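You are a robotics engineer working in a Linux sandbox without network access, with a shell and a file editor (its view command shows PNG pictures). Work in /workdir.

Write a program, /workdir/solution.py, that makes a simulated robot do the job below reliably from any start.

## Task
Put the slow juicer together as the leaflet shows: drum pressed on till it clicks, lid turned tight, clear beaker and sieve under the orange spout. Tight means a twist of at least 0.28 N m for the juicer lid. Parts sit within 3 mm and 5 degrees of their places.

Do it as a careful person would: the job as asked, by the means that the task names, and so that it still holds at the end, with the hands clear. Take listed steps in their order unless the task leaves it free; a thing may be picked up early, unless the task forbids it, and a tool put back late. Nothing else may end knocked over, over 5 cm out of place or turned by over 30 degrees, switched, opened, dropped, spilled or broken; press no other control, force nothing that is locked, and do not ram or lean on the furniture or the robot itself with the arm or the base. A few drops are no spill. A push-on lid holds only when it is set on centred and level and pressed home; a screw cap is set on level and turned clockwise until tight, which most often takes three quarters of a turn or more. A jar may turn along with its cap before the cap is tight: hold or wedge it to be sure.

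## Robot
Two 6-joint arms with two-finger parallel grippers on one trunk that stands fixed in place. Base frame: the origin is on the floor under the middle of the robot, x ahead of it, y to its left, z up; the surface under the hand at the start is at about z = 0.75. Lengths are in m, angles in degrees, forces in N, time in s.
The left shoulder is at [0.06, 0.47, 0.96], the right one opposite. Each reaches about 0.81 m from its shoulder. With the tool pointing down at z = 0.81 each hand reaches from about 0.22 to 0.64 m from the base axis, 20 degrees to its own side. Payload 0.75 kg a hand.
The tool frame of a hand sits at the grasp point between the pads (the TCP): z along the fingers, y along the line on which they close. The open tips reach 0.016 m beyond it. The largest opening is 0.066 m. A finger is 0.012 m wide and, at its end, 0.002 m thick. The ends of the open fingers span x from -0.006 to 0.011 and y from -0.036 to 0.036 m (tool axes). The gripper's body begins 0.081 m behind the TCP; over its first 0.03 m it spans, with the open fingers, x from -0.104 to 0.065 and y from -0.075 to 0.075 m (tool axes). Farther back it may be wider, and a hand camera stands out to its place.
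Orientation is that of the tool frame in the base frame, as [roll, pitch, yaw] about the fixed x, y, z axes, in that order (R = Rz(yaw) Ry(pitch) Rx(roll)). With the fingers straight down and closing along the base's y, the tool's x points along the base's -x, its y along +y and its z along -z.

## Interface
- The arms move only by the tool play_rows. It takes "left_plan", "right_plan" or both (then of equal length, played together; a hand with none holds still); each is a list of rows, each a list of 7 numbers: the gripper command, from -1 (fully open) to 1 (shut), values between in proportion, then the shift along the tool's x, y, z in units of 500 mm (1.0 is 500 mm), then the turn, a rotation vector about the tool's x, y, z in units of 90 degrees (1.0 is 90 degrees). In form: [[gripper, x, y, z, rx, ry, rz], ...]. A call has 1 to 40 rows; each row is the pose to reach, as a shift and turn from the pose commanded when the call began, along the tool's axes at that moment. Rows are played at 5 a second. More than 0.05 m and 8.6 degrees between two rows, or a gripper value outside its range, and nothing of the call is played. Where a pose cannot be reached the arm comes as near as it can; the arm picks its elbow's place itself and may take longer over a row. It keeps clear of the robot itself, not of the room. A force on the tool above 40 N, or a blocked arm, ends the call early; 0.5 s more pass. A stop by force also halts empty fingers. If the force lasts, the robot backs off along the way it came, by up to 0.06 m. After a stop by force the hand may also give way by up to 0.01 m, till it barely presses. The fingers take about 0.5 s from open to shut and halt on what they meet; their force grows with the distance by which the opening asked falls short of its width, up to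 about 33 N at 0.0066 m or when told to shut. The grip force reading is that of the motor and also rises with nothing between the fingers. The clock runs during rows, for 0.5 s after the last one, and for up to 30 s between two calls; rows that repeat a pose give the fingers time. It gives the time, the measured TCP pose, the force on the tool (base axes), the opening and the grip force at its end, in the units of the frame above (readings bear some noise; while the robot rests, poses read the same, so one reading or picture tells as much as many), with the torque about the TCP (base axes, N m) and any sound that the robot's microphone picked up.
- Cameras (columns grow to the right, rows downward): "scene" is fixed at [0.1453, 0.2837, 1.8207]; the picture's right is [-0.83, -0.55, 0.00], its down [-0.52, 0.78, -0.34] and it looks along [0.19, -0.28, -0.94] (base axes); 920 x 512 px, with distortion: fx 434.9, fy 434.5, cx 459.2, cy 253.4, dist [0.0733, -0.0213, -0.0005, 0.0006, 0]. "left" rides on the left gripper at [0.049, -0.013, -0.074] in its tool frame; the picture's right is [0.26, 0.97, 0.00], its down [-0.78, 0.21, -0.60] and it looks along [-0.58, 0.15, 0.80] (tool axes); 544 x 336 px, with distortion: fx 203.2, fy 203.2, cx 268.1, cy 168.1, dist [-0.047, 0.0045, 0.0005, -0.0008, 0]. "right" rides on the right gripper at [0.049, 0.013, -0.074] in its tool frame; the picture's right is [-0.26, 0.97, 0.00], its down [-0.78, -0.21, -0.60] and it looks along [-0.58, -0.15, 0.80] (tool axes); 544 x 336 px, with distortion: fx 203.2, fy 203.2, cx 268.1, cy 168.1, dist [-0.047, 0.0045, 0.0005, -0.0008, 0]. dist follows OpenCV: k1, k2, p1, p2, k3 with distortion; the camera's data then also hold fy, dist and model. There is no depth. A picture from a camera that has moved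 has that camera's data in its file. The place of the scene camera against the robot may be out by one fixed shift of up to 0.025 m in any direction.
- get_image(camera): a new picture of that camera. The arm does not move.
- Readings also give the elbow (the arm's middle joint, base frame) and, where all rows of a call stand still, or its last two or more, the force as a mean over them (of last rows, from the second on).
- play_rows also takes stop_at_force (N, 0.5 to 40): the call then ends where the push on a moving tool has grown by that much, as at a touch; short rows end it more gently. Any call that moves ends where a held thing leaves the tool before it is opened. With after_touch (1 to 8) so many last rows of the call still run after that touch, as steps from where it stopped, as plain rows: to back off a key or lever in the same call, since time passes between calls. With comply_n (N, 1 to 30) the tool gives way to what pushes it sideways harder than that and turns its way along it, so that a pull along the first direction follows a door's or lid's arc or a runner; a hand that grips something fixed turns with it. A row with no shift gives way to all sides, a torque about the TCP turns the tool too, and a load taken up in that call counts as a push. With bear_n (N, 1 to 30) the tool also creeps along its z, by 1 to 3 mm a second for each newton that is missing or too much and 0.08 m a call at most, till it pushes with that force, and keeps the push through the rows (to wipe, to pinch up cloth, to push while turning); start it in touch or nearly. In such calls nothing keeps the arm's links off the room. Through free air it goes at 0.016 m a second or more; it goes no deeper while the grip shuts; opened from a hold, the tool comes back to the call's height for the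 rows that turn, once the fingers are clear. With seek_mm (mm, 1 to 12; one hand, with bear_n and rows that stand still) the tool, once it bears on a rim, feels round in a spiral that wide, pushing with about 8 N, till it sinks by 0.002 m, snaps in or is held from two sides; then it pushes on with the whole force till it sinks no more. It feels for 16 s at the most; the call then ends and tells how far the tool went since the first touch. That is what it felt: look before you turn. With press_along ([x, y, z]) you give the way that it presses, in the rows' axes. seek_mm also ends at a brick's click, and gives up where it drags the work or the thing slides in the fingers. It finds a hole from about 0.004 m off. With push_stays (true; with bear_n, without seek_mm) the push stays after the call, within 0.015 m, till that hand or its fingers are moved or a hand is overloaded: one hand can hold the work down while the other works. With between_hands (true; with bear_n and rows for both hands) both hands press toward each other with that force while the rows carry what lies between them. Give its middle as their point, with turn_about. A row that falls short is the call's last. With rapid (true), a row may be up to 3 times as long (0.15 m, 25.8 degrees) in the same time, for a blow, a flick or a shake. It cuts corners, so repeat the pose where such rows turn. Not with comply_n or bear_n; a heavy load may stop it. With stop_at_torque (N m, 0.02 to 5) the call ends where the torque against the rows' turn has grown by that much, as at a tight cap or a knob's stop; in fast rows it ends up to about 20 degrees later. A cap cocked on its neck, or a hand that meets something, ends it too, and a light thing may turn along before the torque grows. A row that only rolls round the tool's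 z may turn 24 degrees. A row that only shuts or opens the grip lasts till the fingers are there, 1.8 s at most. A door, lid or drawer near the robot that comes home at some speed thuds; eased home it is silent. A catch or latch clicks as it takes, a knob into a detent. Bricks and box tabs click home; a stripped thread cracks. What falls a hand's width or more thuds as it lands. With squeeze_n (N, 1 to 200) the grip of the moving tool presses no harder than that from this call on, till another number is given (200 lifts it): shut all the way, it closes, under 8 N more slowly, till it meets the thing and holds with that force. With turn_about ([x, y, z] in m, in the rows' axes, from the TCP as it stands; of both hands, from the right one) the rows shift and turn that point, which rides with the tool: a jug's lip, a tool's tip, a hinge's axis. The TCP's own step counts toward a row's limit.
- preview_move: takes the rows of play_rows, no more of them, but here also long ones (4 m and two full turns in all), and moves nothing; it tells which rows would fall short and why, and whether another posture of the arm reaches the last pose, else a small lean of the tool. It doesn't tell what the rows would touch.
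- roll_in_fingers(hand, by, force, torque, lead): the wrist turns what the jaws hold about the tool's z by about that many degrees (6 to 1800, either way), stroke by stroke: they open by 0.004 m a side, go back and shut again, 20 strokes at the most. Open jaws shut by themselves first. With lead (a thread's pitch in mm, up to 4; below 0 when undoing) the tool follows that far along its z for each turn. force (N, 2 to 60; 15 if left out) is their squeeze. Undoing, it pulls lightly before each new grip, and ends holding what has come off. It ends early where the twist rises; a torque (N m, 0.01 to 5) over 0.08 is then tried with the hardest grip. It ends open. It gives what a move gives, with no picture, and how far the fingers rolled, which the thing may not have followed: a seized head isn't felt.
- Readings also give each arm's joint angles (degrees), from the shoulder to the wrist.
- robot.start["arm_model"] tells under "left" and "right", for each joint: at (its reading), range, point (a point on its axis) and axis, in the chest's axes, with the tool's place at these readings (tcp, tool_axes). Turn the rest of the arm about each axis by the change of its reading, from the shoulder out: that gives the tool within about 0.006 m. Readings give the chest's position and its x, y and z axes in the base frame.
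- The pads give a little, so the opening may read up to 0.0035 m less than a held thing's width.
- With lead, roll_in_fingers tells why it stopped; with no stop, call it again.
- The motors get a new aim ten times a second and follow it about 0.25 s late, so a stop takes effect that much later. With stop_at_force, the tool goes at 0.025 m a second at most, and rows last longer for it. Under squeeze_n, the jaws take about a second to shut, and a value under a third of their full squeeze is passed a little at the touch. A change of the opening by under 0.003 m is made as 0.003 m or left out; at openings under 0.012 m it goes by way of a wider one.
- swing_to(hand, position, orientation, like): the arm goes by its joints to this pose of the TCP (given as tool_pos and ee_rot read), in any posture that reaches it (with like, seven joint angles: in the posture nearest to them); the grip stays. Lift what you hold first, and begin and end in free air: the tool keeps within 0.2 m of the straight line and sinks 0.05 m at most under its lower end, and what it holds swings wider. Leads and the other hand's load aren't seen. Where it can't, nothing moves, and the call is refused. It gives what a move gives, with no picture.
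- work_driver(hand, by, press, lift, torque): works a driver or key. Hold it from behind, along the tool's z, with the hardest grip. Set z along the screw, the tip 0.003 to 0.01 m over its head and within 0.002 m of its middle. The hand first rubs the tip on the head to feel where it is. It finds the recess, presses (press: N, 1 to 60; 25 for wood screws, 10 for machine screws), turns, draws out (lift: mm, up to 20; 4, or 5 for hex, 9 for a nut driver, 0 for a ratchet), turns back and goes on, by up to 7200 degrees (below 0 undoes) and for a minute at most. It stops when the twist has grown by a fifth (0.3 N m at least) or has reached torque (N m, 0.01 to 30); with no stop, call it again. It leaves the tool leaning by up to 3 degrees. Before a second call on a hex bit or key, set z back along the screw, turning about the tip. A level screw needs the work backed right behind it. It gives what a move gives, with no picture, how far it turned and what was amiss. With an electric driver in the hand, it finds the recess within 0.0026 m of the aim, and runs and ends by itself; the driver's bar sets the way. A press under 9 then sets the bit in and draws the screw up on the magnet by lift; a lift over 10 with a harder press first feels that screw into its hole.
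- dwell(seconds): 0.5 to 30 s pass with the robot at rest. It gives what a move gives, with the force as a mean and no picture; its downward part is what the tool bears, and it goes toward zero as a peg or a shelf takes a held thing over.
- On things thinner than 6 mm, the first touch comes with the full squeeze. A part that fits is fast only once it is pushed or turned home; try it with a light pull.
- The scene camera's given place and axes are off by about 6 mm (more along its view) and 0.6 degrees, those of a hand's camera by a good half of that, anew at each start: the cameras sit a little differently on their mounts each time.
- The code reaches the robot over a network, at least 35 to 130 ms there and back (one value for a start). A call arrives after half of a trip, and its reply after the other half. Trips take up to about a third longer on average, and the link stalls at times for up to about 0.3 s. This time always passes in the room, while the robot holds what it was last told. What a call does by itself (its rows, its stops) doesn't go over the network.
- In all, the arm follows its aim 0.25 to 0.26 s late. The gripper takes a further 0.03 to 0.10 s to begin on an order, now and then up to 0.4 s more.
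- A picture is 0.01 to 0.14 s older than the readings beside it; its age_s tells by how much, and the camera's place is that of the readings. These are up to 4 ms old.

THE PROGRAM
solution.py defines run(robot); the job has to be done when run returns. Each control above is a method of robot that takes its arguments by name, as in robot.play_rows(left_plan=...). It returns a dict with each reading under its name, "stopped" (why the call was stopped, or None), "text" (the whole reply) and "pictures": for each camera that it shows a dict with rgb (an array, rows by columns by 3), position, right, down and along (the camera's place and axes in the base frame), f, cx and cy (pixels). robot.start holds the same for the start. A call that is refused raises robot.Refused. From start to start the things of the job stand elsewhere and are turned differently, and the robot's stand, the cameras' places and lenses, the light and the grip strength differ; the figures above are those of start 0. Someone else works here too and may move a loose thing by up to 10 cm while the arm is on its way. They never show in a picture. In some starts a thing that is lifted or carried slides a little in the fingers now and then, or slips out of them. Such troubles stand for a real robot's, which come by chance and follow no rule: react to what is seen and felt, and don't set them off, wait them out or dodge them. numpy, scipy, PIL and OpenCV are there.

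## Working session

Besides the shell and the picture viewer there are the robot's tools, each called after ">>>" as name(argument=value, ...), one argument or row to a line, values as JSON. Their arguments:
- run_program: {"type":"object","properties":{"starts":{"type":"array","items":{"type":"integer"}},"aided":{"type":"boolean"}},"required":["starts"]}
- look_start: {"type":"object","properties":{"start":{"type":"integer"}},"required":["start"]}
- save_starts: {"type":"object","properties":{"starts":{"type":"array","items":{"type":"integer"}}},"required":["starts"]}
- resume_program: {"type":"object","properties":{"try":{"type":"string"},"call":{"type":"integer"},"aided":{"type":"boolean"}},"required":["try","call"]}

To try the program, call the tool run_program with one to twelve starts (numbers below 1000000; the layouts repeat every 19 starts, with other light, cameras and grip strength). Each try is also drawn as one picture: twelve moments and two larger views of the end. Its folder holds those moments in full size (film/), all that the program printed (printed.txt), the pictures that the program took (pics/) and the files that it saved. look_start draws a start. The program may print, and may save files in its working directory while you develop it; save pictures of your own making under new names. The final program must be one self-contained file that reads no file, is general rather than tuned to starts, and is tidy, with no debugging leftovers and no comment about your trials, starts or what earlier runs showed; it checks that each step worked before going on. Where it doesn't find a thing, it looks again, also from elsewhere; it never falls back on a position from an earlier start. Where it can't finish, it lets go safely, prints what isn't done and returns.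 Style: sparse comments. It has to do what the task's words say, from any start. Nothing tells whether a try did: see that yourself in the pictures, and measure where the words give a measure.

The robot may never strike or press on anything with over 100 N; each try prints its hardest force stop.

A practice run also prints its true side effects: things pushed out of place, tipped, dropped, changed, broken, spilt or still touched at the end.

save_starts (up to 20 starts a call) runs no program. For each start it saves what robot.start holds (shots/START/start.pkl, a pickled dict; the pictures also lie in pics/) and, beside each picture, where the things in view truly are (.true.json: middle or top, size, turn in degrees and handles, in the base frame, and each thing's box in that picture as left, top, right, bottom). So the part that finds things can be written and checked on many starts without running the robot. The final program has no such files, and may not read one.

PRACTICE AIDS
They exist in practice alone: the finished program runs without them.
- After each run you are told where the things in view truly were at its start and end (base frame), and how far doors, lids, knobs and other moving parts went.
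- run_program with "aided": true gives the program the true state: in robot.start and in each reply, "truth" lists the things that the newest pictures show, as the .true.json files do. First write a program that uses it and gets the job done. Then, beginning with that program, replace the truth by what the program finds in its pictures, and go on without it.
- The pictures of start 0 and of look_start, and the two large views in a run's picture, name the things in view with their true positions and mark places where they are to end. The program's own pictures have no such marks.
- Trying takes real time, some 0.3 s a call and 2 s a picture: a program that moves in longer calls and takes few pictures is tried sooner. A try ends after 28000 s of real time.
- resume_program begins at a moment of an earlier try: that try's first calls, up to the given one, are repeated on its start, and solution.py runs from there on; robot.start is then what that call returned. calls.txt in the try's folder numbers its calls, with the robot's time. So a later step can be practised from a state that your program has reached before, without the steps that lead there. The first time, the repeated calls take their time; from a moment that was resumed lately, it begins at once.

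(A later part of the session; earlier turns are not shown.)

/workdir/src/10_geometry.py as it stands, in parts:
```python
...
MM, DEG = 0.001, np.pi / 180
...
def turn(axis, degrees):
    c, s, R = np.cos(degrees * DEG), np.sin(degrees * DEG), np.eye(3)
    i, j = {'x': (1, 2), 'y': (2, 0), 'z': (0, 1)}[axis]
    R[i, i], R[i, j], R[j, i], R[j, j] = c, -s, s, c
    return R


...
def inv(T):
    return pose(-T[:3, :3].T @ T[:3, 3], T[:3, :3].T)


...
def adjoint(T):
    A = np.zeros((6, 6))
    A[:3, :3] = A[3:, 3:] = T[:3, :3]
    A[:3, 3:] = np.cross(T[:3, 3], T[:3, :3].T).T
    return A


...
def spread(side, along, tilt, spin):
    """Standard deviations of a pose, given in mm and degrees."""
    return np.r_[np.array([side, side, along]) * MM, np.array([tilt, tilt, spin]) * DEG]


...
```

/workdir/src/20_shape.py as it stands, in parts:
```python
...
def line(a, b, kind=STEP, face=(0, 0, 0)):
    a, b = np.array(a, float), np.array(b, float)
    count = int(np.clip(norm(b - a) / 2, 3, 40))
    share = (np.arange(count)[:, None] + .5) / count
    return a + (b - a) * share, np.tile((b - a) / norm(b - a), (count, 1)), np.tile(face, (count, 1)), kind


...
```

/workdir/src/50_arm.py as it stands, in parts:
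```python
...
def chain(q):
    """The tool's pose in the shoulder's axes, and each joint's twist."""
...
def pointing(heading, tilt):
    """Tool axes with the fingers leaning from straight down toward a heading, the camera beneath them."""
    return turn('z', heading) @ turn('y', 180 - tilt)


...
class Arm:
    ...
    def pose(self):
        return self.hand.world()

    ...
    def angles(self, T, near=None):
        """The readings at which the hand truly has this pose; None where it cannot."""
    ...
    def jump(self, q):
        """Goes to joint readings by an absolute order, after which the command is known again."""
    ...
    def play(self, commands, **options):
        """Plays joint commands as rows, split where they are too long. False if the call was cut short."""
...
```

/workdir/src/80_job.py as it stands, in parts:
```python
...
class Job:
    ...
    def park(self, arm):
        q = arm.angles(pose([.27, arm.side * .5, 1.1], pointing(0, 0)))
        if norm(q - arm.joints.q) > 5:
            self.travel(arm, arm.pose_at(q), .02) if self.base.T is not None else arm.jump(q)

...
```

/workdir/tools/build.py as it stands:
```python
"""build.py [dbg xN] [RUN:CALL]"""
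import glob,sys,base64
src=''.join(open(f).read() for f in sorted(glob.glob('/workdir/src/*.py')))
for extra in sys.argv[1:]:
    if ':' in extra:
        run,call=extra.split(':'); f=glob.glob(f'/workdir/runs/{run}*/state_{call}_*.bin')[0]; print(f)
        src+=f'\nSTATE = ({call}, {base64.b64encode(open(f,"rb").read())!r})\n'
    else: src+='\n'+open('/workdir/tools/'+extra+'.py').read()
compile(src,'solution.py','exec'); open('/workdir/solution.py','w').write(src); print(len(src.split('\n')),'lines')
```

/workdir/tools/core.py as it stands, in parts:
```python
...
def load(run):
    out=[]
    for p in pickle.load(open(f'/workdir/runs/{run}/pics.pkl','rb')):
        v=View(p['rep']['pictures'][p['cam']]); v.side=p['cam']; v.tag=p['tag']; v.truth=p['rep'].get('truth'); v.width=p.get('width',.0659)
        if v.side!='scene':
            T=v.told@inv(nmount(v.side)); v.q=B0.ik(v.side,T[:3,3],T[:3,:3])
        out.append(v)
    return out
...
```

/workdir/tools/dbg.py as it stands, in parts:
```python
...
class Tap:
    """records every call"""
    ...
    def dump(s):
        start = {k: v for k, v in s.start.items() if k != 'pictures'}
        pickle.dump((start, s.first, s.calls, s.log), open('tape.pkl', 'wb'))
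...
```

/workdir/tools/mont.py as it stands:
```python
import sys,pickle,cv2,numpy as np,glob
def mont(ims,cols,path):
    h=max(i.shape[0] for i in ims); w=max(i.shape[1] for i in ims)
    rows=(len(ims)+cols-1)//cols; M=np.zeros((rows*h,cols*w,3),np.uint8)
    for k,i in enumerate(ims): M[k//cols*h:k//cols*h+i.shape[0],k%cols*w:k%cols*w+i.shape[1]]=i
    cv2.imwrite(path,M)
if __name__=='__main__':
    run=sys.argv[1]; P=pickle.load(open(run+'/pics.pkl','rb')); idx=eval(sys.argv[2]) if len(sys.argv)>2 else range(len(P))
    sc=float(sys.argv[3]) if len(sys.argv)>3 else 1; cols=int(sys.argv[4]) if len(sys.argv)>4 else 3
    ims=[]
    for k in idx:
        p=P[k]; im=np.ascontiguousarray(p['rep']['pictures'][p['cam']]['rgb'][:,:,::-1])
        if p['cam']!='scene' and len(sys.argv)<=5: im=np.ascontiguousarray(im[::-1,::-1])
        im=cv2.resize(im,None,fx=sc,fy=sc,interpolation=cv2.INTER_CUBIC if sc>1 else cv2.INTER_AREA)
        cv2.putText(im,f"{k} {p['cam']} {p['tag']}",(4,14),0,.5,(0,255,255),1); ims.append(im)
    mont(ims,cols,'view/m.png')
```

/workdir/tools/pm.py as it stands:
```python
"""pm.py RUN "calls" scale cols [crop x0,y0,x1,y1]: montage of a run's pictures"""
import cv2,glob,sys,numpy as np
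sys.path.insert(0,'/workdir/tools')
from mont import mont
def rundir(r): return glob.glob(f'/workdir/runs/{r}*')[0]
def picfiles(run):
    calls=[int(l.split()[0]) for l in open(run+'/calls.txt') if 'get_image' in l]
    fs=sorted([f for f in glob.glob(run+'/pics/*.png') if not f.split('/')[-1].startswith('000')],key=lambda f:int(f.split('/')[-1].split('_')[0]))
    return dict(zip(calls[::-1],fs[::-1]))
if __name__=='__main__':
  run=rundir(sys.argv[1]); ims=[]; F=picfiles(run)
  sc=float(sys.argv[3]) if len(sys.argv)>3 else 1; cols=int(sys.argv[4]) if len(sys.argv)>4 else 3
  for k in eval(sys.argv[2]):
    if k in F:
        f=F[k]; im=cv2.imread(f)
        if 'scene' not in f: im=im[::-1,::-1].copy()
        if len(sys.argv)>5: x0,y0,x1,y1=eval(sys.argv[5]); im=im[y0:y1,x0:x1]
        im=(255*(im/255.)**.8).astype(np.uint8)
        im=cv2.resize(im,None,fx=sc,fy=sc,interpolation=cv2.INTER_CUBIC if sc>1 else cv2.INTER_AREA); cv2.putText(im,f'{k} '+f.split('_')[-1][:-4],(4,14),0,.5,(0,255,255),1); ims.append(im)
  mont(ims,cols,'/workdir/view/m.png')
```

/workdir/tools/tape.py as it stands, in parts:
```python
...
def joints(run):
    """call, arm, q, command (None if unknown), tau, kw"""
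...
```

>>> resume_program(
  try="011_start5",
  call=147,
  aided=true,
)

```text
start 5: the program ran to its end; ended at 299 s after 34 calls; force stops 0; side effects: none; picture: runs/012_start5/film.png
truly, at the start (base frame, m): slow juicer base middle [0.55, 0.005, 0.813], turned -90.0 degrees; green wiper cage middle [0.499, 0.208, 0.781], turned -90.0 degrees; clear juice beaker middle [0.387, 0.414, 0.786], turned -90.0 degrees; froth sieve middle [0.387, 0.32, 0.769], turned -90.0 degrees; orange seal middle [0.387, 0.238, 0.759], turned -90.0 degrees; cone strainer middle [0.496, -0.321, 0.786], turned -90.0 degrees; black pulp beaker middle [0.496, -0.415, 0.786], turned -90.0 degrees; brown auger middle [0.378, -0.205, 0.788], turned -90.0 degrees; cream feed cone middle [0.384, -0.297, 0.771], turned -90.0 degrees; black pusher middle [0.384, -0.391, 0.79], turned -90.0 degrees; juicing drum middle [0.499, 0.365, 0.779], turned -90.0 degrees; juicer lid middle [0.49, -0.211, 0.796], turned -90.0 degrees; right juicer tray middle [0.44, -0.305, 0.756], turned -90.0 degrees; left juicer tray middle [0.445, 0.31, 0.756], turned -90.0 degrees; bar spoon middle [0.575, -0.36, 0.754], turned 88.0 degrees; blue ice cream ball middle [0.663, -0.27, 0.779], turned -10.0 degrees
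truly, at the end (base frame, m): slow juicer base middle [0.415, 0.004, 0.813], turned -81.0 degrees; green wiper cage middle [0.499, 0.208, 0.781], turned -90.0 degrees; clear juice beaker middle [0.4, 0.097, 0.794], turned -113.0 degrees; froth sieve middle [0.4, 0.096, 0.819], turned -93.0 degrees; orange seal middle [0.387, 0.238, 0.759], turned -90.0 degrees; cone strainer middle [0.496, -0.321, 0.786], turned -90.0 degrees; black pulp beaker middle [0.429, -0.089, 0.794], turned -41.0 degrees; brown auger middle [0.378, -0.205, 0.788], turned -90.0 degrees; cream feed cone middle [0.384, -0.297, 0.771], turned -90.0 degrees; black pusher middle [0.384, -0.391, 0.79], turned -90.0 degrees; juicing drum middle [0.414, 0.005, 0.875], turned -81.0 degrees; juicer lid middle [0.49, -0.211, 0.796], turned -90.0 degrees; right juicer tray middle [0.44, -0.305, 0.756], turned -90.0 degrees; juicer leaflet middle [0.755, 0.005, 0.883], turned -90.0 degrees; left juicer tray middle [0.445, 0.31, 0.756], turned -90.0 degrees; green ice cream ball middle [0.681, -0.238, 0.779], turned -50.0 degrees
.0] 2 -83.0 belief [-1.9, 3.4, 100.7] 4.4
     move 162 l 8 by [-12.3, 8.4, 41.4] miss [2.0, -2.5, 3.2] [ 0.1   0.32 -1.1  -0.2   0.23 -0.03] F [-2.1, 1.8, -1.4] w 22.1
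   fit 163 l drum 399/0.46 d4.0; base 350/0.84 d0.4
drum true [0.2, 1.0, 101.0] 0 -81.0 belief [2.3, -1.1, 112.7] 1.6
     move 164 l 8 by [31.7, 27.0, 10.0] miss [-0.4, 1.5, -0.3] [ 0.05 -0.24  0.46  0.03 -0.04 -0.19] F [-3.8, 5.4, -4.1] w 66.0
     move 165 l 2 by [0.7, -1.4, -20.0] miss [0.6, -1.4, 2.1] [-0.01 -0.04 -0.25 -0.1  -0.16 -0.06] F [4.5, -4.8, 1.5] w 66.0
     move 166 l 2 by [-0.6, 1.4, -4.1] miss [0.9, -0.7, -0.4] [-0.04  0.36 -0.6   0.2   0.28 -0.1 ] F [1.3, -1.3, -1.2] w 66.0
     move 167 l 1 by [-0.9, 0.7, 0.4] miss [0.8, -1.3, 3.5] [-0.03  0.03 -0.68  0.01  0.29 -0.13] F [0.9, -0.4, 0.1] w 66.0
     move 168 l 1 by [-0.8, 1.3, -3.5] miss [-0.2, 0.1, 3.4] [-0.   -0.07 -0.54 -0.01  0.66 -0.04] F [-6.8, 8.4, -2.8] w 66.0
     move 169 l 1 by [0.2, -0.1, -3.5] miss [0.5, -0.0, -1.1] [-0.03  0.15 -0.06  0.19 -0.04 -0.06] F [7.7, -8.2, 1.5] w 66.0
     move 170 l 7 by [-0.3, -0.0, -20.9] miss [-1.1, 1.1, -2.0] [ 0.    0.12  0.09 -0.04  0.32 -0.03] F [-2.2, 2.0, -2.7] w 66.0
[-1.0, 1.2, -6.1]
wedge 10 [-2.1  2.2  3.6] [ 0.05 -0.17  0.07] [-3.2, 3.2, -10.1] [-0.07  0.07  0.53  0.1   0.2  -0.02] 0.0655
drum true [0.2, 1.0, 101.0] 0 -81.0 belief [2.3, -1.1, 112.7] 1.6
wedge 20 [-4.   4.3 14.5] [ 0.01 -0.01 -0.03] [-3.3, 2.9, -10.7] [-0.11  0.48 -0.19  0.1   0.91 -0.02] 0.065
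drum true [-0.8, 1.1, 101.0] 0 -81.0 belief [2.3, -1.1, 112.7] 1.6
wedge 28 [ 5.9 -9.1 23.7] [ 0.29 -0.02  0.04] [-3.5, 3.5, -12.0] [-0.11  0.27  0.48  0.19  0.35 -0.01] 0.0646
drum true [-0.8, 1.1, 100.0] 1 -81.0 belief [2.3, -1.1, 112.7] 1.6
   call 177 says None | heard: snap
wedge 35 [-1.9  1.9 25.1] [ 0.23 -0.13  0.02] [-3.5, 2.8, -12.6] [-0.16  0.36  0.45  0.22  0.19 -0.15] 0.0643
drum true [-0.8, 1.1, 100.0] 0 -81.0 belief [2.3, -1.1, 112.7] 1.6
time_s: 294.1
left_tool_pos: [0.417, 0.0107, 0.9079]
left_ee_rot: [-175.6, 12.0, 129.9]
left_contact_force: [-1.9, 1.9, 25.1]
left_mean force: [-2.06, 1.14, 24.92]
left_torque: [0.23, -0.13, 0.02]
left_width: 0.0643
left_grip_force: 0.1
left_joint angles: [50.7, 41.4, 0.0, 56.8, 4.6, 69.9, -1.1]
lef
     move 180 l 5 by [3.5, -2.3, 52.3] miss [-0.5, -0.3, 3.4] [-0.06 -0.37  0.08  0.02 -0.06 -0.14] F [-3.4, 3.1, -1.5] w 66.0
   fit 181 l drum 364/0.39 d1.4; base 213/0.66 d0.6
drum true [-0.8, 1.1, 100.0] 0 -81.0 belief [1.5, -1.0, 112.8] 1.5
== [181] end  cpu 1
```

```bash
cd /workdir && cut -c1-230 runs/012_start5/printed.txt | head -30;  python3 tools/pm.py 012 "[153,154,156,158,160,163,172,178,181]" 1 3
```

```text
     move 148 l 2 by [0.2, -0.5, -5.2] miss [-0.8, 0.5, -1.1] [ 0.07 -0.25  0.64 -0.33 -0.44  0.13] F [-0.7, 0.1, -1.9] w 2.2
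     move 149 l 1 by [0.8, -0.5, 1.0] miss [0.4, 0.0, 1.4] [ 0.06 -0.2   0.13 -0.07 -0.18  0.06] F [-4.8, 5.7, -2.8] w 2.2
     move 150 l 4 by [-0.3, 0.0, -9.4] miss [1.7, -2.1, 3.4] [-0.01  0.21 -0.92  0.12  0.23 -0.11] F [3.4, -4.4, 1.3] w 2.2
  want 21.0 at [1.5, -2.7, 24.3] [ 3.4 -4.4  1.3]
     move 151 l 6 by [-1.6, 2.2, -15.4] miss [1.1, -1.5, 4.4] [ 0.08 -0.04 -0.69 -0.25  0.29  0.14] F [-1.0, 0.7, -0.7] w 2.2
  want 9.0 at [0.8, -2.0, 13.1] [-1.   0.7 -0.7]
   fit 152 l drum 325/0.71 d2.1; base 374/0.78 d0.2
drum true [-0.2, -1.0, 111.0] 2 -82.0 belief [0.3, -0.6, 114.6] 2.3
press 10 [ 1.5 -2.5  1.8] [-0.04  0.01 -0.09] [-0.1, 1.1, 9.3] [0.01 0.42 0.18 0.04 0.02 0.1 ]
drum true [-1.0, 0.2, 105.0] 3 -82.0 belief [-0.1, 1.1, 109.3] 3.0
press 20 [ 1.1 -0.7  7.8] [-0.08 -0.32 -0.19] [-1.3, 1.9, 4.1] [-0.11  1.1  -0.13  0.14  0.42  0.06]
drum true [-1.0, 0.2, 100.0] 3 -83.0 belief [-1.3, 1.9, 104.1] 3.7
press 30 [ 4.5 -6.5 18.5] [-0.21 -0.28 -0.2 ] [-1.9, 3.4, 0.7] [-0.15  1.46 -0.21  0.19  0.76  0.14]
drum true [-0.8, 1.1, 99.0] 2 -83.0 belief [-1.9, 3.4, 100.7] 4.4
     move 162 l 8 by [-12.3, 8.4, 41.4] miss [2.0, -2.5, 3.2] [ 0.1   0.32 -1.1  -0.2   0.23 -0.03] F [-2.1, 1.8, -1.4] w 22.1
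   fit 163 l drum 399/0.46 d4.0; base 350/0.84 d0.4
drum true [0.2, 1.0, 101.0] 0 -81.0 belief [2.3, -1.1, 112.7] 1.6
     move 164 l 8 by [31.7, 27.0, 10.0] miss [-0.4, 1.5, -0.3] [ 0.05 -0.24  0.46  0.03 -0.04 -0.19] F [-3.8, 5.4, -4.1] w 66.0
     move 165 l 2 by [0.7, -1.4, -20.0] miss [0.6, -1.4, 2.1] [-0.01 -0.04 -0.25 -0.1  -0.16 -0.06] F [4.5, -4.8, 1.5] w 66.0
     move 166 l 2 by [-0.6, 1.4, -4.1] miss [0.9, -0.7, -0.4] [-0.04  0.36 -0.6   0.2   0.28 -0.1 ] F [1.3, -1.3, -1.2] w 66.0
     move 167 l 1 by [-0.9, 0.7, 0.4] miss [0.8, -1.3, 3.5] [-0.03  0.03 -0.68  0.01  0.29 -0.13] F [0.9, -0.4, 0.1] w 66.0
     move 168 l 1 by [-0.8, 1.3, -3.5] miss [-0.2, 0.1, 3.4] [-0.   -0.07 -0.54 -0.01  0.66 -0.04] F [-6.8, 8.4, -2.8] w 66.0
     move 169 l 1 by [0.2, -0.1, -3.5] miss [0.5, -0.0, -1.1] [-0.03  0.15 -0.06  0.19 -0.04 -0.06] F [7.7, -8.2, 1.5] w 66.0
     move 170 l 7 by [-0.3, -0.0, -20.9] miss [-1.1, 1.1, -2.0] [ 0.    0.12  0.09 -0.04  0.32 -0.03] F [-2.2, 2.0, -2.7] w 66.0
[-1.0, 1.2, -6.1]
wedge 10 [-2.1  2.2  3.6] [ 0.05 -0.17  0.07] [-3.2, 3.2, -10.1] [-0.07  0.07  0.53  0.1   0.2  -0.02] 0.0655
drum true [0.2, 1.0, 101.0] 0 -81.0 belief [2.3, -1.1, 112.7] 1.6
wedge 20 [-4.   4.3 14.5] [ 0.01 -0.01 -0.03] [-3.3, 2.9, -10.7] [-0.11  0.48 -0.19  0.1   0.91 -0.02] 0.065
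drum true [-0.8, 1.1, 101.0] 0 -81.0 belief [2.3, -1.1, 112.7] 1.6
wedge 28 [ 5.9 -9.1 23.7] [ 0.29 -0.02  0.04] [-3.5, 3.5, -12.0] [-0.11  0.27  0.48  0.19  0.35 -0.01] 0.0646
```

View /workdir/view/m.png

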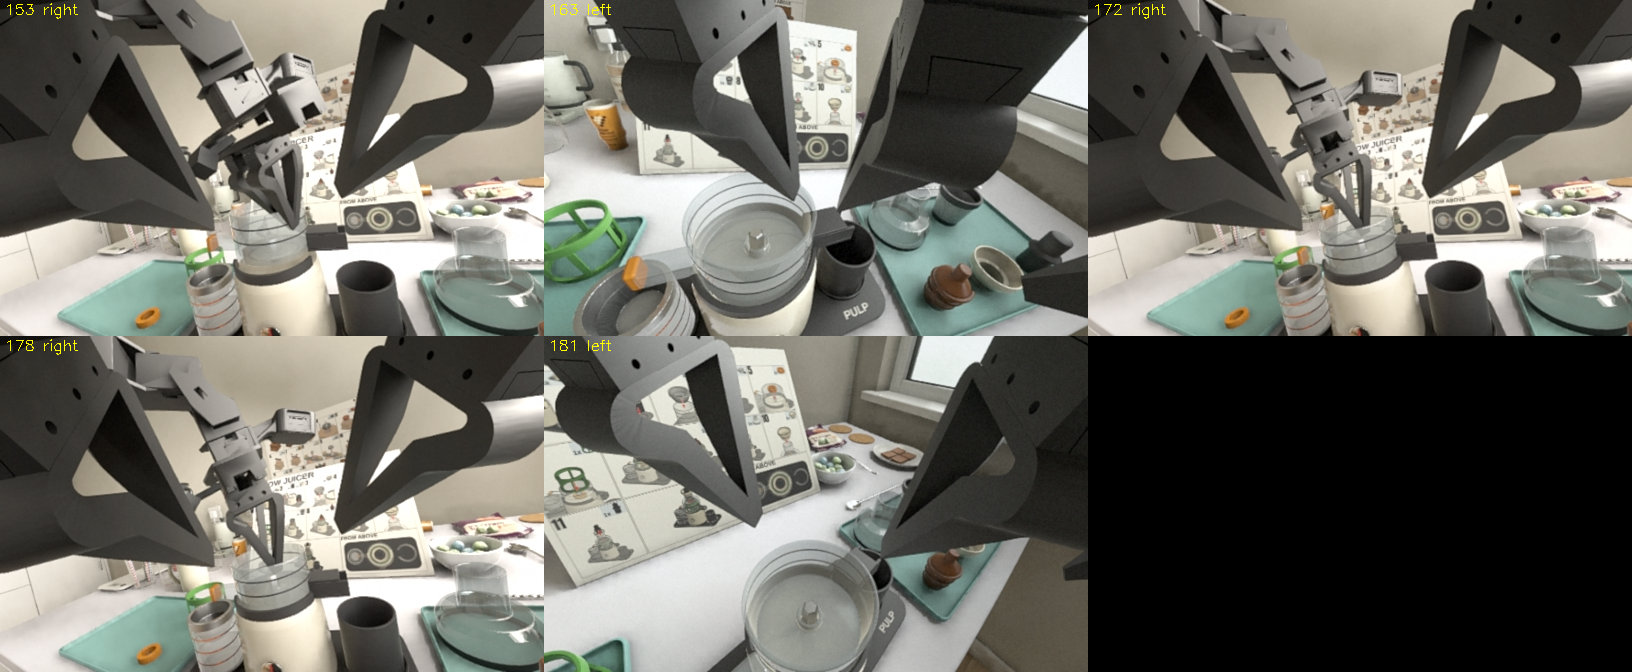

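```bash
cd /workdir && cat > tools/x4.py <<'E'
def run(robot):
    tap=Tap(robot); job=Job(tap); out=[]; rng=np.random.default_rng(1)
    try:
        for a in job.arms: job.park(a)
        a=job.arms[0]; q0=a.angles(pose([.36,.02,1.0],pointing(-55,25))); a.jump(q0); print(q0)
        c=q0.copy()
        for k in range(150):
            size=rng.choice([.15,.4,1.,2.]); d=np.r_[rng.normal(size=3)*size*[.6,1,1],rng.normal(size=3)*size*.5]
            if k%5 in (1,2): d=abs(d)*np.sign(last)*.3
            else: d-=.3*(c-q0)
            last=d; c=c+d; before=a.joints.q; rows=rng.choice([1,3,6]); a.play([c]*rows); out.append((before,c,rows,a.joints.q,a.force,a.torque))
    except Exception: print(traceback.format_exc())
    pickle.dump(out,open('id.pkl','wb'))
E
python3 tools/build.py dbg x4
```

```text
989 lines
```

>>> run_program(
  starts=[5,8],
  aided=true,
)

```text
start 5: the program ran to its end; ended at 188 s after 153 calls; force stops 0; side effects: none; picture: runs/013_start5/film.png
truly, at the start (base frame, m): slow juicer base middle [0.55, 0.005, 0.813], turned -90.0 degrees; green wiper cage middle [0.499, 0.208, 0.781], turned -90.0 degrees; clear juice beaker middle [0.387, 0.414, 0.786], turned -90.0 degrees; froth sieve middle [0.387, 0.32, 0.769], turned -90.0 degrees; orange seal middle [0.387, 0.238, 0.759], turned -90.0 degrees; cone strainer middle [0.496, -0.321, 0.786], turned -90.0 degrees; black pulp beaker middle [0.496, -0.415, 0.786], turned -90.0 degrees; brown auger middle [0.378, -0.205, 0.788], turned -90.0 degrees; cream feed cone middle [0.384, -0.297, 0.771], turned -90.0 degrees; black pusher middle [0.384, -0.391, 0.79], turned -90.0 degrees; juicing drum middle [0.499, 0.365, 0.779], turned -90.0 degrees; juicer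 lid middle [0.49, -0.211, 0.796], turned -90.0 degrees; right juicer tray middle [0.44, -0.305, 0.756], turned -90.0 degrees; left juicer tray middle [0.445, 0.31, 0.756], turned -90.0 degrees; bar spoon middle [0.575, -0.36, 0.754], turned 88.0 degrees; blue ice cream ball middle [0.663, -0.27, 0.779], turned -10.0 degrees
truly, at the end (base frame, m): slow juicer base middle [0.55, 0.005, 0.813], turned -90.0 degrees; green wiper cage middle [0.499, 0.208, 0.781], turned -90.0 degrees; clear juice beaker middle [0.387, 0.414, 0.786], turned -90.0 degrees; froth sieve middle [0.387, 0.32, 0.769], turned -90.0 degrees; orange seal middle [0.387, 0.238, 0.759], turned -90.0 degrees; cone strainer middle [0.496, -0.321, 0.786], turned -90.0 degrees; black pulp beaker middle [0.496, -0.415, 0.786], turned -90.0 degrees; brown auger middle [0.378, -0.205, 0.788], turned -90.0 degrees; cream feed cone middle [0.384, -0.297, 0.771], turned -90.0 degrees; black pusher middle [0.384, -0.391, 0.79], turned -90.0 degrees; juicing drum middle [0.499, 0.365, 0.779], turned -90.0 degrees; juicer lid middle [0.49, -0.211, 0.796], turned -90.0 degrees; left juicer tray middle [0.445, 0.31, 0.756], turned -90.0 degrees; right juicer tray middle [0.44, -0.305, 0.756], turned -90.0 degrees; juicer leaflet middle [0.755, 0.005, 0.883], turned -90.0 degrees
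[-56.552  31.363  66.324   0.779  57.324  -1.827]

start 8: the program ran to its end; ended at 197 s after 153 calls; force stops 0; side effects: none; picture: runs/013_start8/film.png
truly, at the start (base frame, m): slow juicer base middle [0.45, 0.005, 0.813], turned -90.0 degrees; green wiper cage middle [0.393, 0.227, 0.781], turned -88.0 degrees; clear juice beaker middle [0.274, 0.429, 0.786], turned -88.0 degrees; froth sieve middle [0.277, 0.335, 0.769], turned -88.0 degrees; orange seal middle [0.28, 0.253, 0.759], turned -88.0 degrees; cone strainer middle [0.401, -0.316, 0.786], turned -90.0 degrees; black pulp beaker middle [0.401, -0.41, 0.786], turned -90.0 degrees; brown auger middle [0.283, -0.2, 0.788], turned -90.0 degrees; cream feed cone middle [0.289, -0.292, 0.771], turned -90.0 degrees; black pusher middle [0.289, -0.386, 0.79], turned -90.0 degrees; juicing drum middle [0.388, 0.383, 0.779], turned -88.0 degrees; juicer lid middle [0.395, -0.206, 0.796], turned -90.0 degrees; juicer leaflet middle [0.655, 0.005, 0.883], turned -90.0 degrees; right juicer tray middle [0.345, -0.3, 0.756], turned -90.0 degrees; left juicer tray middle [0.336, 0.327, 0.756], turned -88.0 degrees; bar spoon middle [0.475, -0.36, 0.754], turned 88.0 degrees
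truly, at the end (base frame, m): slow juicer base middle [0.45, 0.005, 0.813], turned -90.0 degrees; green wiper cage middle [0.393, 0.227, 0.781], turned -88.0 degrees; clear juice beaker middle [0.274, 0.429, 0.786], turned -88.0 degrees; froth sieve middle [0.277, 0.335, 0.769], turned -88.0 degrees; orange seal middle [0.28, 0.253, 0.759], turned -88.0 degrees; cone strainer middle [0.401, -0.316, 0.786], turned -90.0 degrees; black pulp beaker middle [0.401, -0.41, 0.786], turned -90.0 degrees; brown auger middle [0.283, -0.2, 0.788], turned -90.0 degrees; cream feed cone middle [0.289, -0.292, 0.771], turned -90.0 degrees; black pusher middle [0.289, -0.386, 0.79], turned -90.0 degrees; juicing drum middle [0.388, 0.383, 0.779], turned -88.0 degrees; juicer lid middle [0.395, -0.206, 0.796], turned -90.0 degrees; juicer leaflet middle [0.655, 0.005, 0.883], turned -90.0 degrees; left juicer tray middle [0.336, 0.327, 0.756], turned -88.0 degrees; right juicer tray middle [0.345, -0.3, 0.756], turned -90.0 degrees; green ice cream ball middle [0.581, -0.238, 0.779], turned -50.0 degrees
[-56.552  31.363  66.324   0.779  57.324  -1.827]
```

```bash
cd /workdir && cat > tools/plot.py <<'E'
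import cv2,numpy as np
def scatter(x,y,c=None,title='',size=(400,330),lim=None):
    W,H=size; im=np.full((H,W,3),255,np.uint8); x=np.asarray(x,float); y=np.asarray(y,float)
    x0,x1,y0,y1=lim or (x.min(),x.max(),y.min(),y.max()); px=lambda a,b:(int(30+(a-x0)/(x1-x0+1e-9)*(W-40)),int(H-20-(b-y0)/(y1-y0+1e-9)*(H-40)))
    for lo,hi,ax in ((x0,x1,0),(y0,y1,1)):
        st=10**np.floor(np.log10(hi-lo+1e-9)); st=st/2 if (hi-lo)/st<4 else st
        for t in np.arange(np.ceil(lo/st)*st,hi,st):
            a,b=(px(t,y0),px(t,y1)) if ax==0 else (px(x0,t),px(x1,t)); cv2.line(im,a,b,(220,220,220)); cv2.putText(im,'%g'%round(t,4),(a[0]-8,H-5) if ax==0 else (0,a[1]+3),0,.33,(0,0,0))
    cols=[(255,0,0),(0,150,0),(0,0,255),(200,0,200),(0,160,200),(90,90,90)]
    for k in range(len(x)): cv2.circle(im,px(x[k],y[k]),2,cols[int(c[k])%6] if c is not None else cols[0],-1)
    cv2.putText(im,title,(34,13),0,.45,(0,0,0)); return im
E
cat > tools/k2.py <<'E'
from core import *
from plot import scatter
ims=[]
for run in ('013_start5','013_start8'):
    O=pickle.load(open(f'/workdir/runs/{run}/id.pkl','rb'))
    b=np.array([o[0] for o in O]); c=np.array([o[1] for o in O]); q=np.array([o[3] for o in O]); rows=np.array([o[2] for o in O])
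    for j in range(6): ims.append(scatter((c-b)[:,j],(q-b)[:,j],(rows>1)*1+(rows>3),f'{run} j{j+1} x: c-before y: moved',lim=(-2.5,2.5,-2,2) if j<3 else (-1.5,1.5,-1.5,1.5)))
mont(ims,3,'/workdir/view/m.png')
E
cd tools && python3 k2.py
```

```text
(no output)
```

View /workdir/view/m.png

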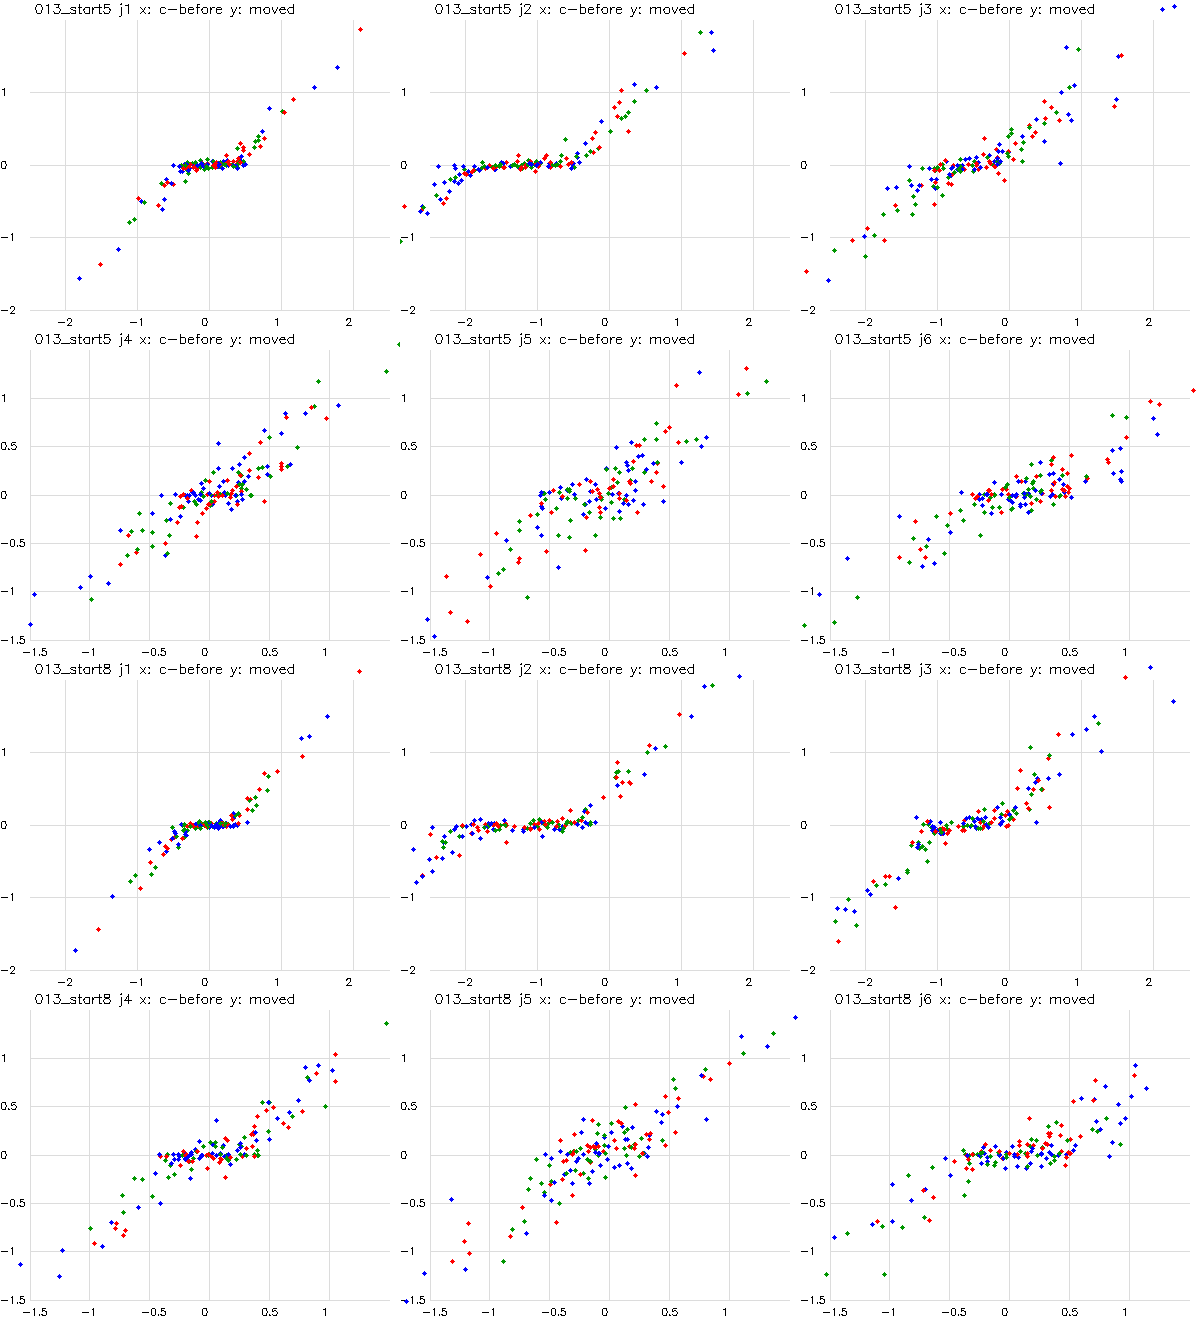

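```bash
cd /workdir && cat > tools/k3.py <<'E'
from core import *
from plot import scatter
ims=[]
for run in ('013_start5','013_start8'):
    O=pickle.load(open(f'/workdir/runs/{run}/id.pkl','rb'))
    b=np.array([o[0] for o in O]); c=np.array([o[1] for o in O]); q=np.array([o[3] for o in O]); rows=np.array([o[2] for o in O]); e=q-c
    W=np.array([np.r_[o[4],o[5]] for o in O]); A=np.c_[W,np.ones(len(W))]
    X=np.linalg.lstsq(A,e,rcond=None)[0]; r=e-A@X
    print(run,'e sd',e.std(0),'res',r.std(0)); print(np.corrcoef(r.T).round(2)); print('auto',[round(np.corrcoef(r[1:,j],r[:-1,j])[0,1],2) for j in range(6)])
    T,J=chain(q.mean(0)); Jt=adjoint(inv(pose(T[:3,3],turn('z',q[0,0]))))@J*DEG
    rc=r@Jt.T/spread(1,1,1,1); print('cart res (radial, side, up, ...)',rc.std(0)); print(np.corrcoef(rc.T).round(2))
    ec=e@Jt.T/spread(1,1,1,1); print('cart e',ec.std(0))
    dc=np.diff(c,axis=0,prepend=c[:1]); dcc=dc@Jt.T/spread(1,1,1,1)
    for j in (0,1,2): ims.append(scatter(dcc[:,j],rc[:,j],(rows>1)*1+(rows>3),f'{run} cart {j} x: step y: res'))
    for j in (0,1,2): ims.append(scatter(np.arange(len(r)),rc[:,j],(rows>1)*1+(rows>3),f'{run} cart {j} time'))
mont(ims,3,'/workdir/view/m.png')
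E
cd tools && python3 k3.py
```

```text
013_start5 e sd [0.259 0.582 0.428 0.193 0.263 0.283] res [0.184 0.228 0.281 0.182 0.246 0.228]
[[ 1.    0.11 -0.19 -0.31  0.16  0.17]
 [ 0.11  1.   -0.52 -0.16  0.47  0.2 ]
 [-0.19 -0.52  1.    0.19 -0.79 -0.22]
 [-0.31 -0.16  0.19  1.   -0.17 -0.73]
 [ 0.16  0.47 -0.79 -0.17  1.    0.14]
 [ 0.17  0.2  -0.22 -0.73  0.14  1.  ]]
auto [np.float64(0.2), np.float64(0.17), np.float64(0.47), np.float64(0.2), np.float64(0.42), np.float64(0.37)]
cart res (radial, side, up, ...) [0.753 1.641 1.926 0.13  0.263 0.244]
[[ 1.    0.11  0.24 -0.03 -0.26 -0.06]
 [ 0.11  1.    0.04 -0.04  0.01  0.77]
 [ 0.24  0.04  1.    0.01 -0.82  0.05]
 [-0.03 -0.04  0.01  1.   -0.09 -0.08]
 [-0.26  0.01 -0.82 -0.09  1.   -0.01]
 [-0.06  0.77  0.05 -0.08 -0.01  1.  ]]
cart e [1.845 2.422 5.075 0.172 0.581 0.346]
013_start8 e sd [0.225 0.63  0.408 0.203 0.229 0.309] res [0.179 0.197 0.247 0.187 0.213 0.217]
[[ 1.    0.15 -0.1  -0.37  0.14  0.33]
 [ 0.15  1.   -0.51 -0.07  0.41  0.16]
 [-0.1  -0.51  1.    0.12 -0.77 -0.2 ]
 [-0.37 -0.07  0.12  1.   -0.13 -0.74]
 [ 0.14  0.41 -0.77 -0.13  1.    0.19]
 [ 0.33  0.16 -0.2  -0.74  0.19  1.  ]]
auto [np.float64(0.34), np.float64(0.43), np.float64(0.56), np.float64(0.35), np.float64(0.44), np.float64(0.23)]
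cart res (radial, side, up, ...) [0.688 1.565 1.661 0.134 0.221 0.211]
[[ 1.    0.02  0.2   0.02 -0.27 -0.08]
 [ 0.02  1.   -0.1  -0.    0.15  0.72]
 [ 0.2  -0.1   1.   -0.03 -0.8  -0.06]
 [ 0.02 -0.   -0.03  1.   -0.02 -0.02]
 [-0.27  0.15 -0.8  -0.02  1.    0.05]
 [-0.08  0.72 -0.06 -0.02  0.05  1.  ]]
cart e [1.791 2.077 5.26  0.166 0.604 0.338]
```

View /workdir/view/m.png

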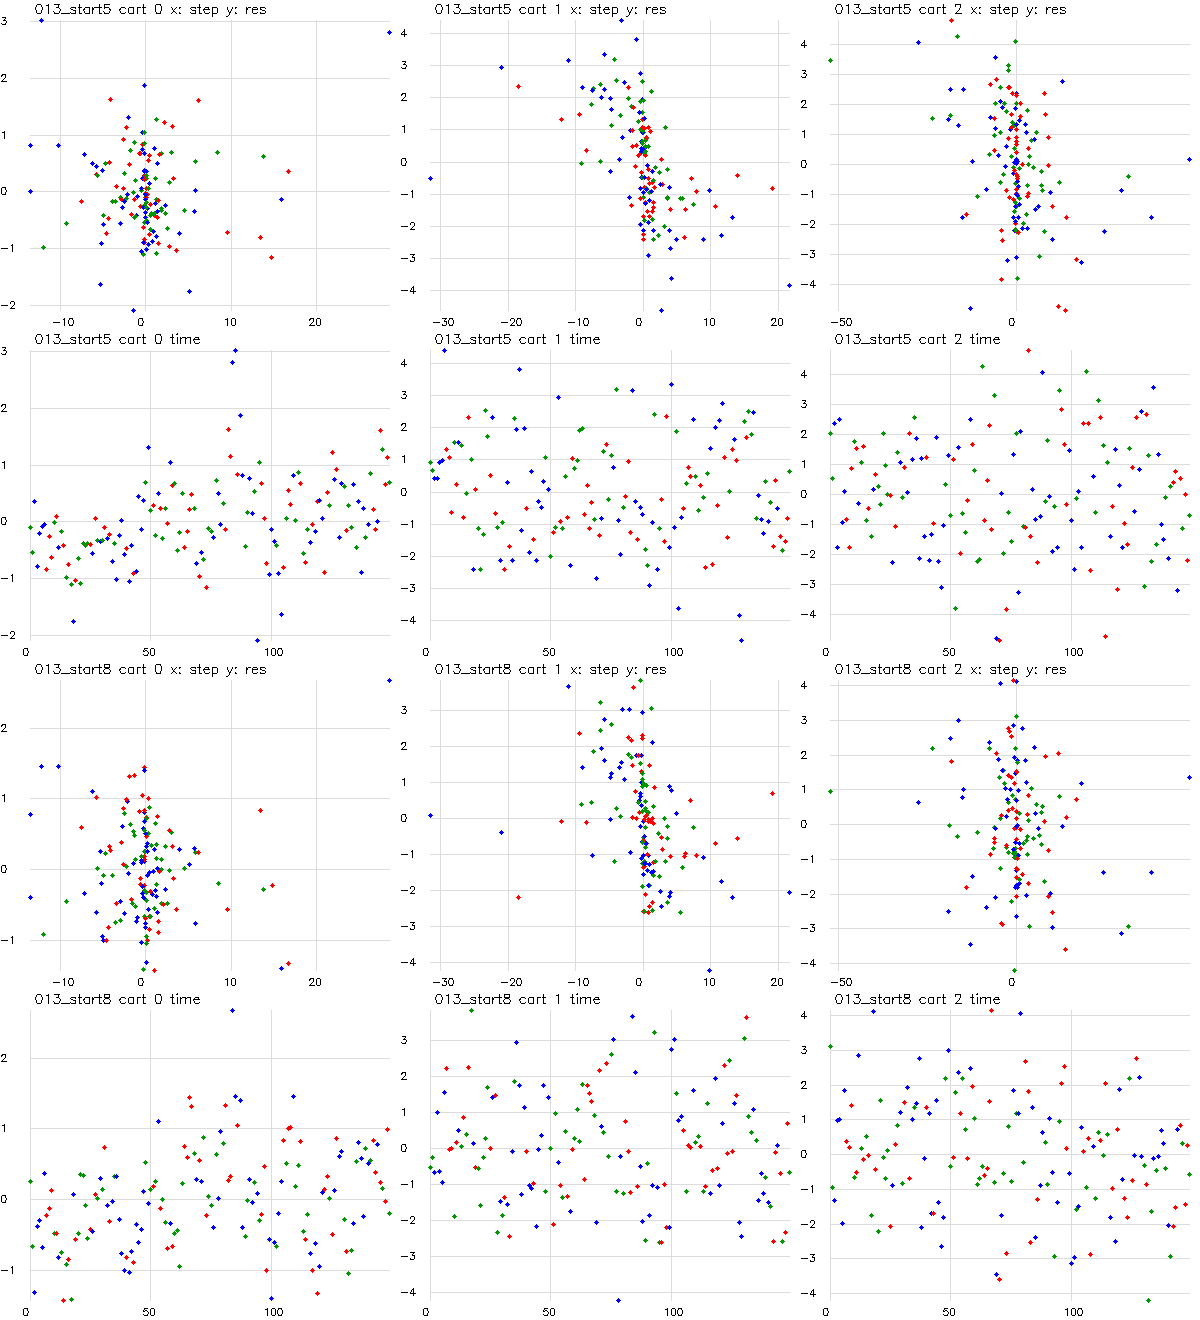

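```bash
cd /workdir && cat > tools/k4.py <<'E'
from core import *
from plot import scatter
ims=[]
for run in ('013_start5','013_start8'):
    O=pickle.load(open(f'/workdir/runs/{run}/id.pkl','rb'))
    b=np.array([o[0] for o in O]); c=np.array([o[1] for o in O]); q=np.array([o[3] for o in O]); rows=np.array([o[2] for o in O]); e=q-c
    T,J=chain(q.mean(0)); Jt=adjoint(inv(pose(T[:3,3],turn('z',q[0,0]))))@J
    U,S,V=np.linalg.svd(Jt); print(S); print(V[3:])
    dc=np.diff(c,axis=0,prepend=c[:1]); col=(rows>1)*1+(rows>3)
    for j in (3,4,5):
        for name,A in (('before-c',b-c),('dc',dc),('e',e[:,:3]),('both',np.c_[b-c,dc,e[:,:3]])):
            A=np.c_[np.tanh(A/.5),np.ones(len(A))]; x=np.linalg.lstsq(A,e[:,j],rcond=None)[0]; print(run,j+1,name,'%.2f -> %.2f'%(e[:,j].std(),(e[:,j]-A@x).std()),x.round(2))
    ims.append(scatter(e[:,2],e[:,4],col,'e3 e5')); ims.append(scatter(e[:,3],e[:,5],col,'e4 e6')); ims.append(scatter(e[:,0],e[:,3],col,'e1 e4'))
    m=q-b; ims.append(scatter(m[:,2]-dc[:,2],m[:,4]-dc[:,4],col,'de3 de5')); ims.append(scatter(m[:,3]-dc[:,3],m[:,5]-dc[:,5],col,'de4 de6')); ims.append(scatter(m[:,1],m[:,2],col,'m2 m3',lim=(-.3,.3,-.5,.5)))
mont(ims,3,'/workdir/view/m.png')
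E
cd tools && python3 k4.py
```

```text
[1.84  1.493 1.011 0.347 0.256 0.133]
[[-0.006 -0.694  0.057 -0.002  0.717  0.002]
 [ 0.54  -0.005  0.003 -0.377 -0.004  0.752]
 [-0.    -0.394  0.805  0.003 -0.445 -0.006]]
013_start5 4 before-c 0.19 -> 0.16 [-0.01 -0.03 -0.02  0.17 -0.02 -0.02  0.02]
013_start5 4 dc 0.19 -> 0.17 [ 0.01  0.03  0.03 -0.18  0.03  0.02 -0.01]
013_start5 4 e 0.19 -> 0.19 [-0.05  0.01 -0.01 -0.02]
013_start5 4 both 0.19 -> 0.15 [ 0.34  0.01 -0.01  0.19  0.01  0.01  0.06  0.03  0.05  0.02  0.03 -0.03 -0.43 -0.08  0.    0.05]
013_start5 5 before-c 0.26 -> 0.23 [-0.01 -0.01  0.03 -0.03  0.21  0.01  0.09]
013_start5 5 dc 0.26 -> 0.25 [-0.02 -0.01 -0.08  0.04 -0.13  0.02  0.12]
013_start5 5 e 0.26 -> 0.25 [-0.08 -0.11 -0.21  0.35]
013_start5 5 both 0.26 -> 0.17 [-0.22 -0.06  0.25 -0.    0.35  0.   -0.12 -0.03 -0.02 -0.01  0.2   0.05  0.15  0.21 -0.51  0.13]
013_start5 6 before-c 0.28 -> 0.15 [-0.03  0.01 -0.03 -0.02  0.01  0.39 -0.03]
013_start5 6 dc 0.28 -> 0.21 [ 0.02 -0.01  0.01  0.   -0.05 -0.37 -0.06]
013_start5 6 e 0.28 -> 0.28 [ 0.05 -0.26 -0.    0.17]
013_start5 6 both 0.28 -> 0.14 [-0.33  0.01 -0.05 -0.04 -0.04  0.36 -0.06 -0.01 -0.05 -0.04 -0.06  0.02  0.37 -0.1  -0.02  0.09]
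[1.84  1.493 1.011 0.347 0.256 0.133]
[[-0.006 -0.694  0.057 -0.002  0.717  0.002]
 [ 0.54  -0.005  0.003 -0.377 -0.004  0.752]
 [-0.    -0.393  0.805  0.004 -0.445 -0.006]]
013_start8 4 before-c 0.20 -> 0.15 [-0.01  0.   -0.01  0.21  0.   -0.04  0.  ]
013_start8 4 dc 0.20 -> 0.18 [-0.   -0.01 -0.   -0.17 -0.01  0.04 -0.  ]
013_start8 4 e 0.20 -> 0.20 [-0.09  0.09  0.   -0.09]
013_start8 4 both 0.20 -> 0.14 [ 0.2   0.03 -0.03  0.36 -0.02  0.01  0.03 -0.01 -0.    0.2  -0.01  0.   -0.29 -0.1   0.03  0.07]
013_start8 5 before-c 0.23 -> 0.18 [ 0.04  0.04  0.05 -0.03  0.21  0.    0.03]
013_start8 5 dc 0.23 -> 0.20 [-0.06 -0.04 -0.1   0.04 -0.14 -0.01  0.1 ]
013_start8 5 e 0.23 -> 0.22 [-0.01  0.19 -0.14  0.02]
013_start8 5 both 0.23 -> 0.15 [-0.16 -0.02  0.12 -0.1   0.32 -0.07 -0.19  0.   -0.08 -0.08  0.15 -0.04  0.11  0.16 -0.35  0.12]
013_start8 6 before-c 0.31 -> 0.15 [-0.04  0.01 -0.01 -0.04 -0.02  0.41 -0.  ]
013_start8 6 dc 0.31 -> 0.24 [ 0.01  0.02  0.01  0.03  0.01 -0.38 -0.03]
013_start8 6 e 0.31 -> 0.31 [ 0.04 -0.26 -0.06  0.23]
013_start8 6 both 0.31 -> 0.14 [-0.33 -0.   -0.02 -0.07  0.01  0.42 -0.1   0.03 -0.03 -0.07  0.02  0.06  0.36  0.09 -0.03 -0.06]
```

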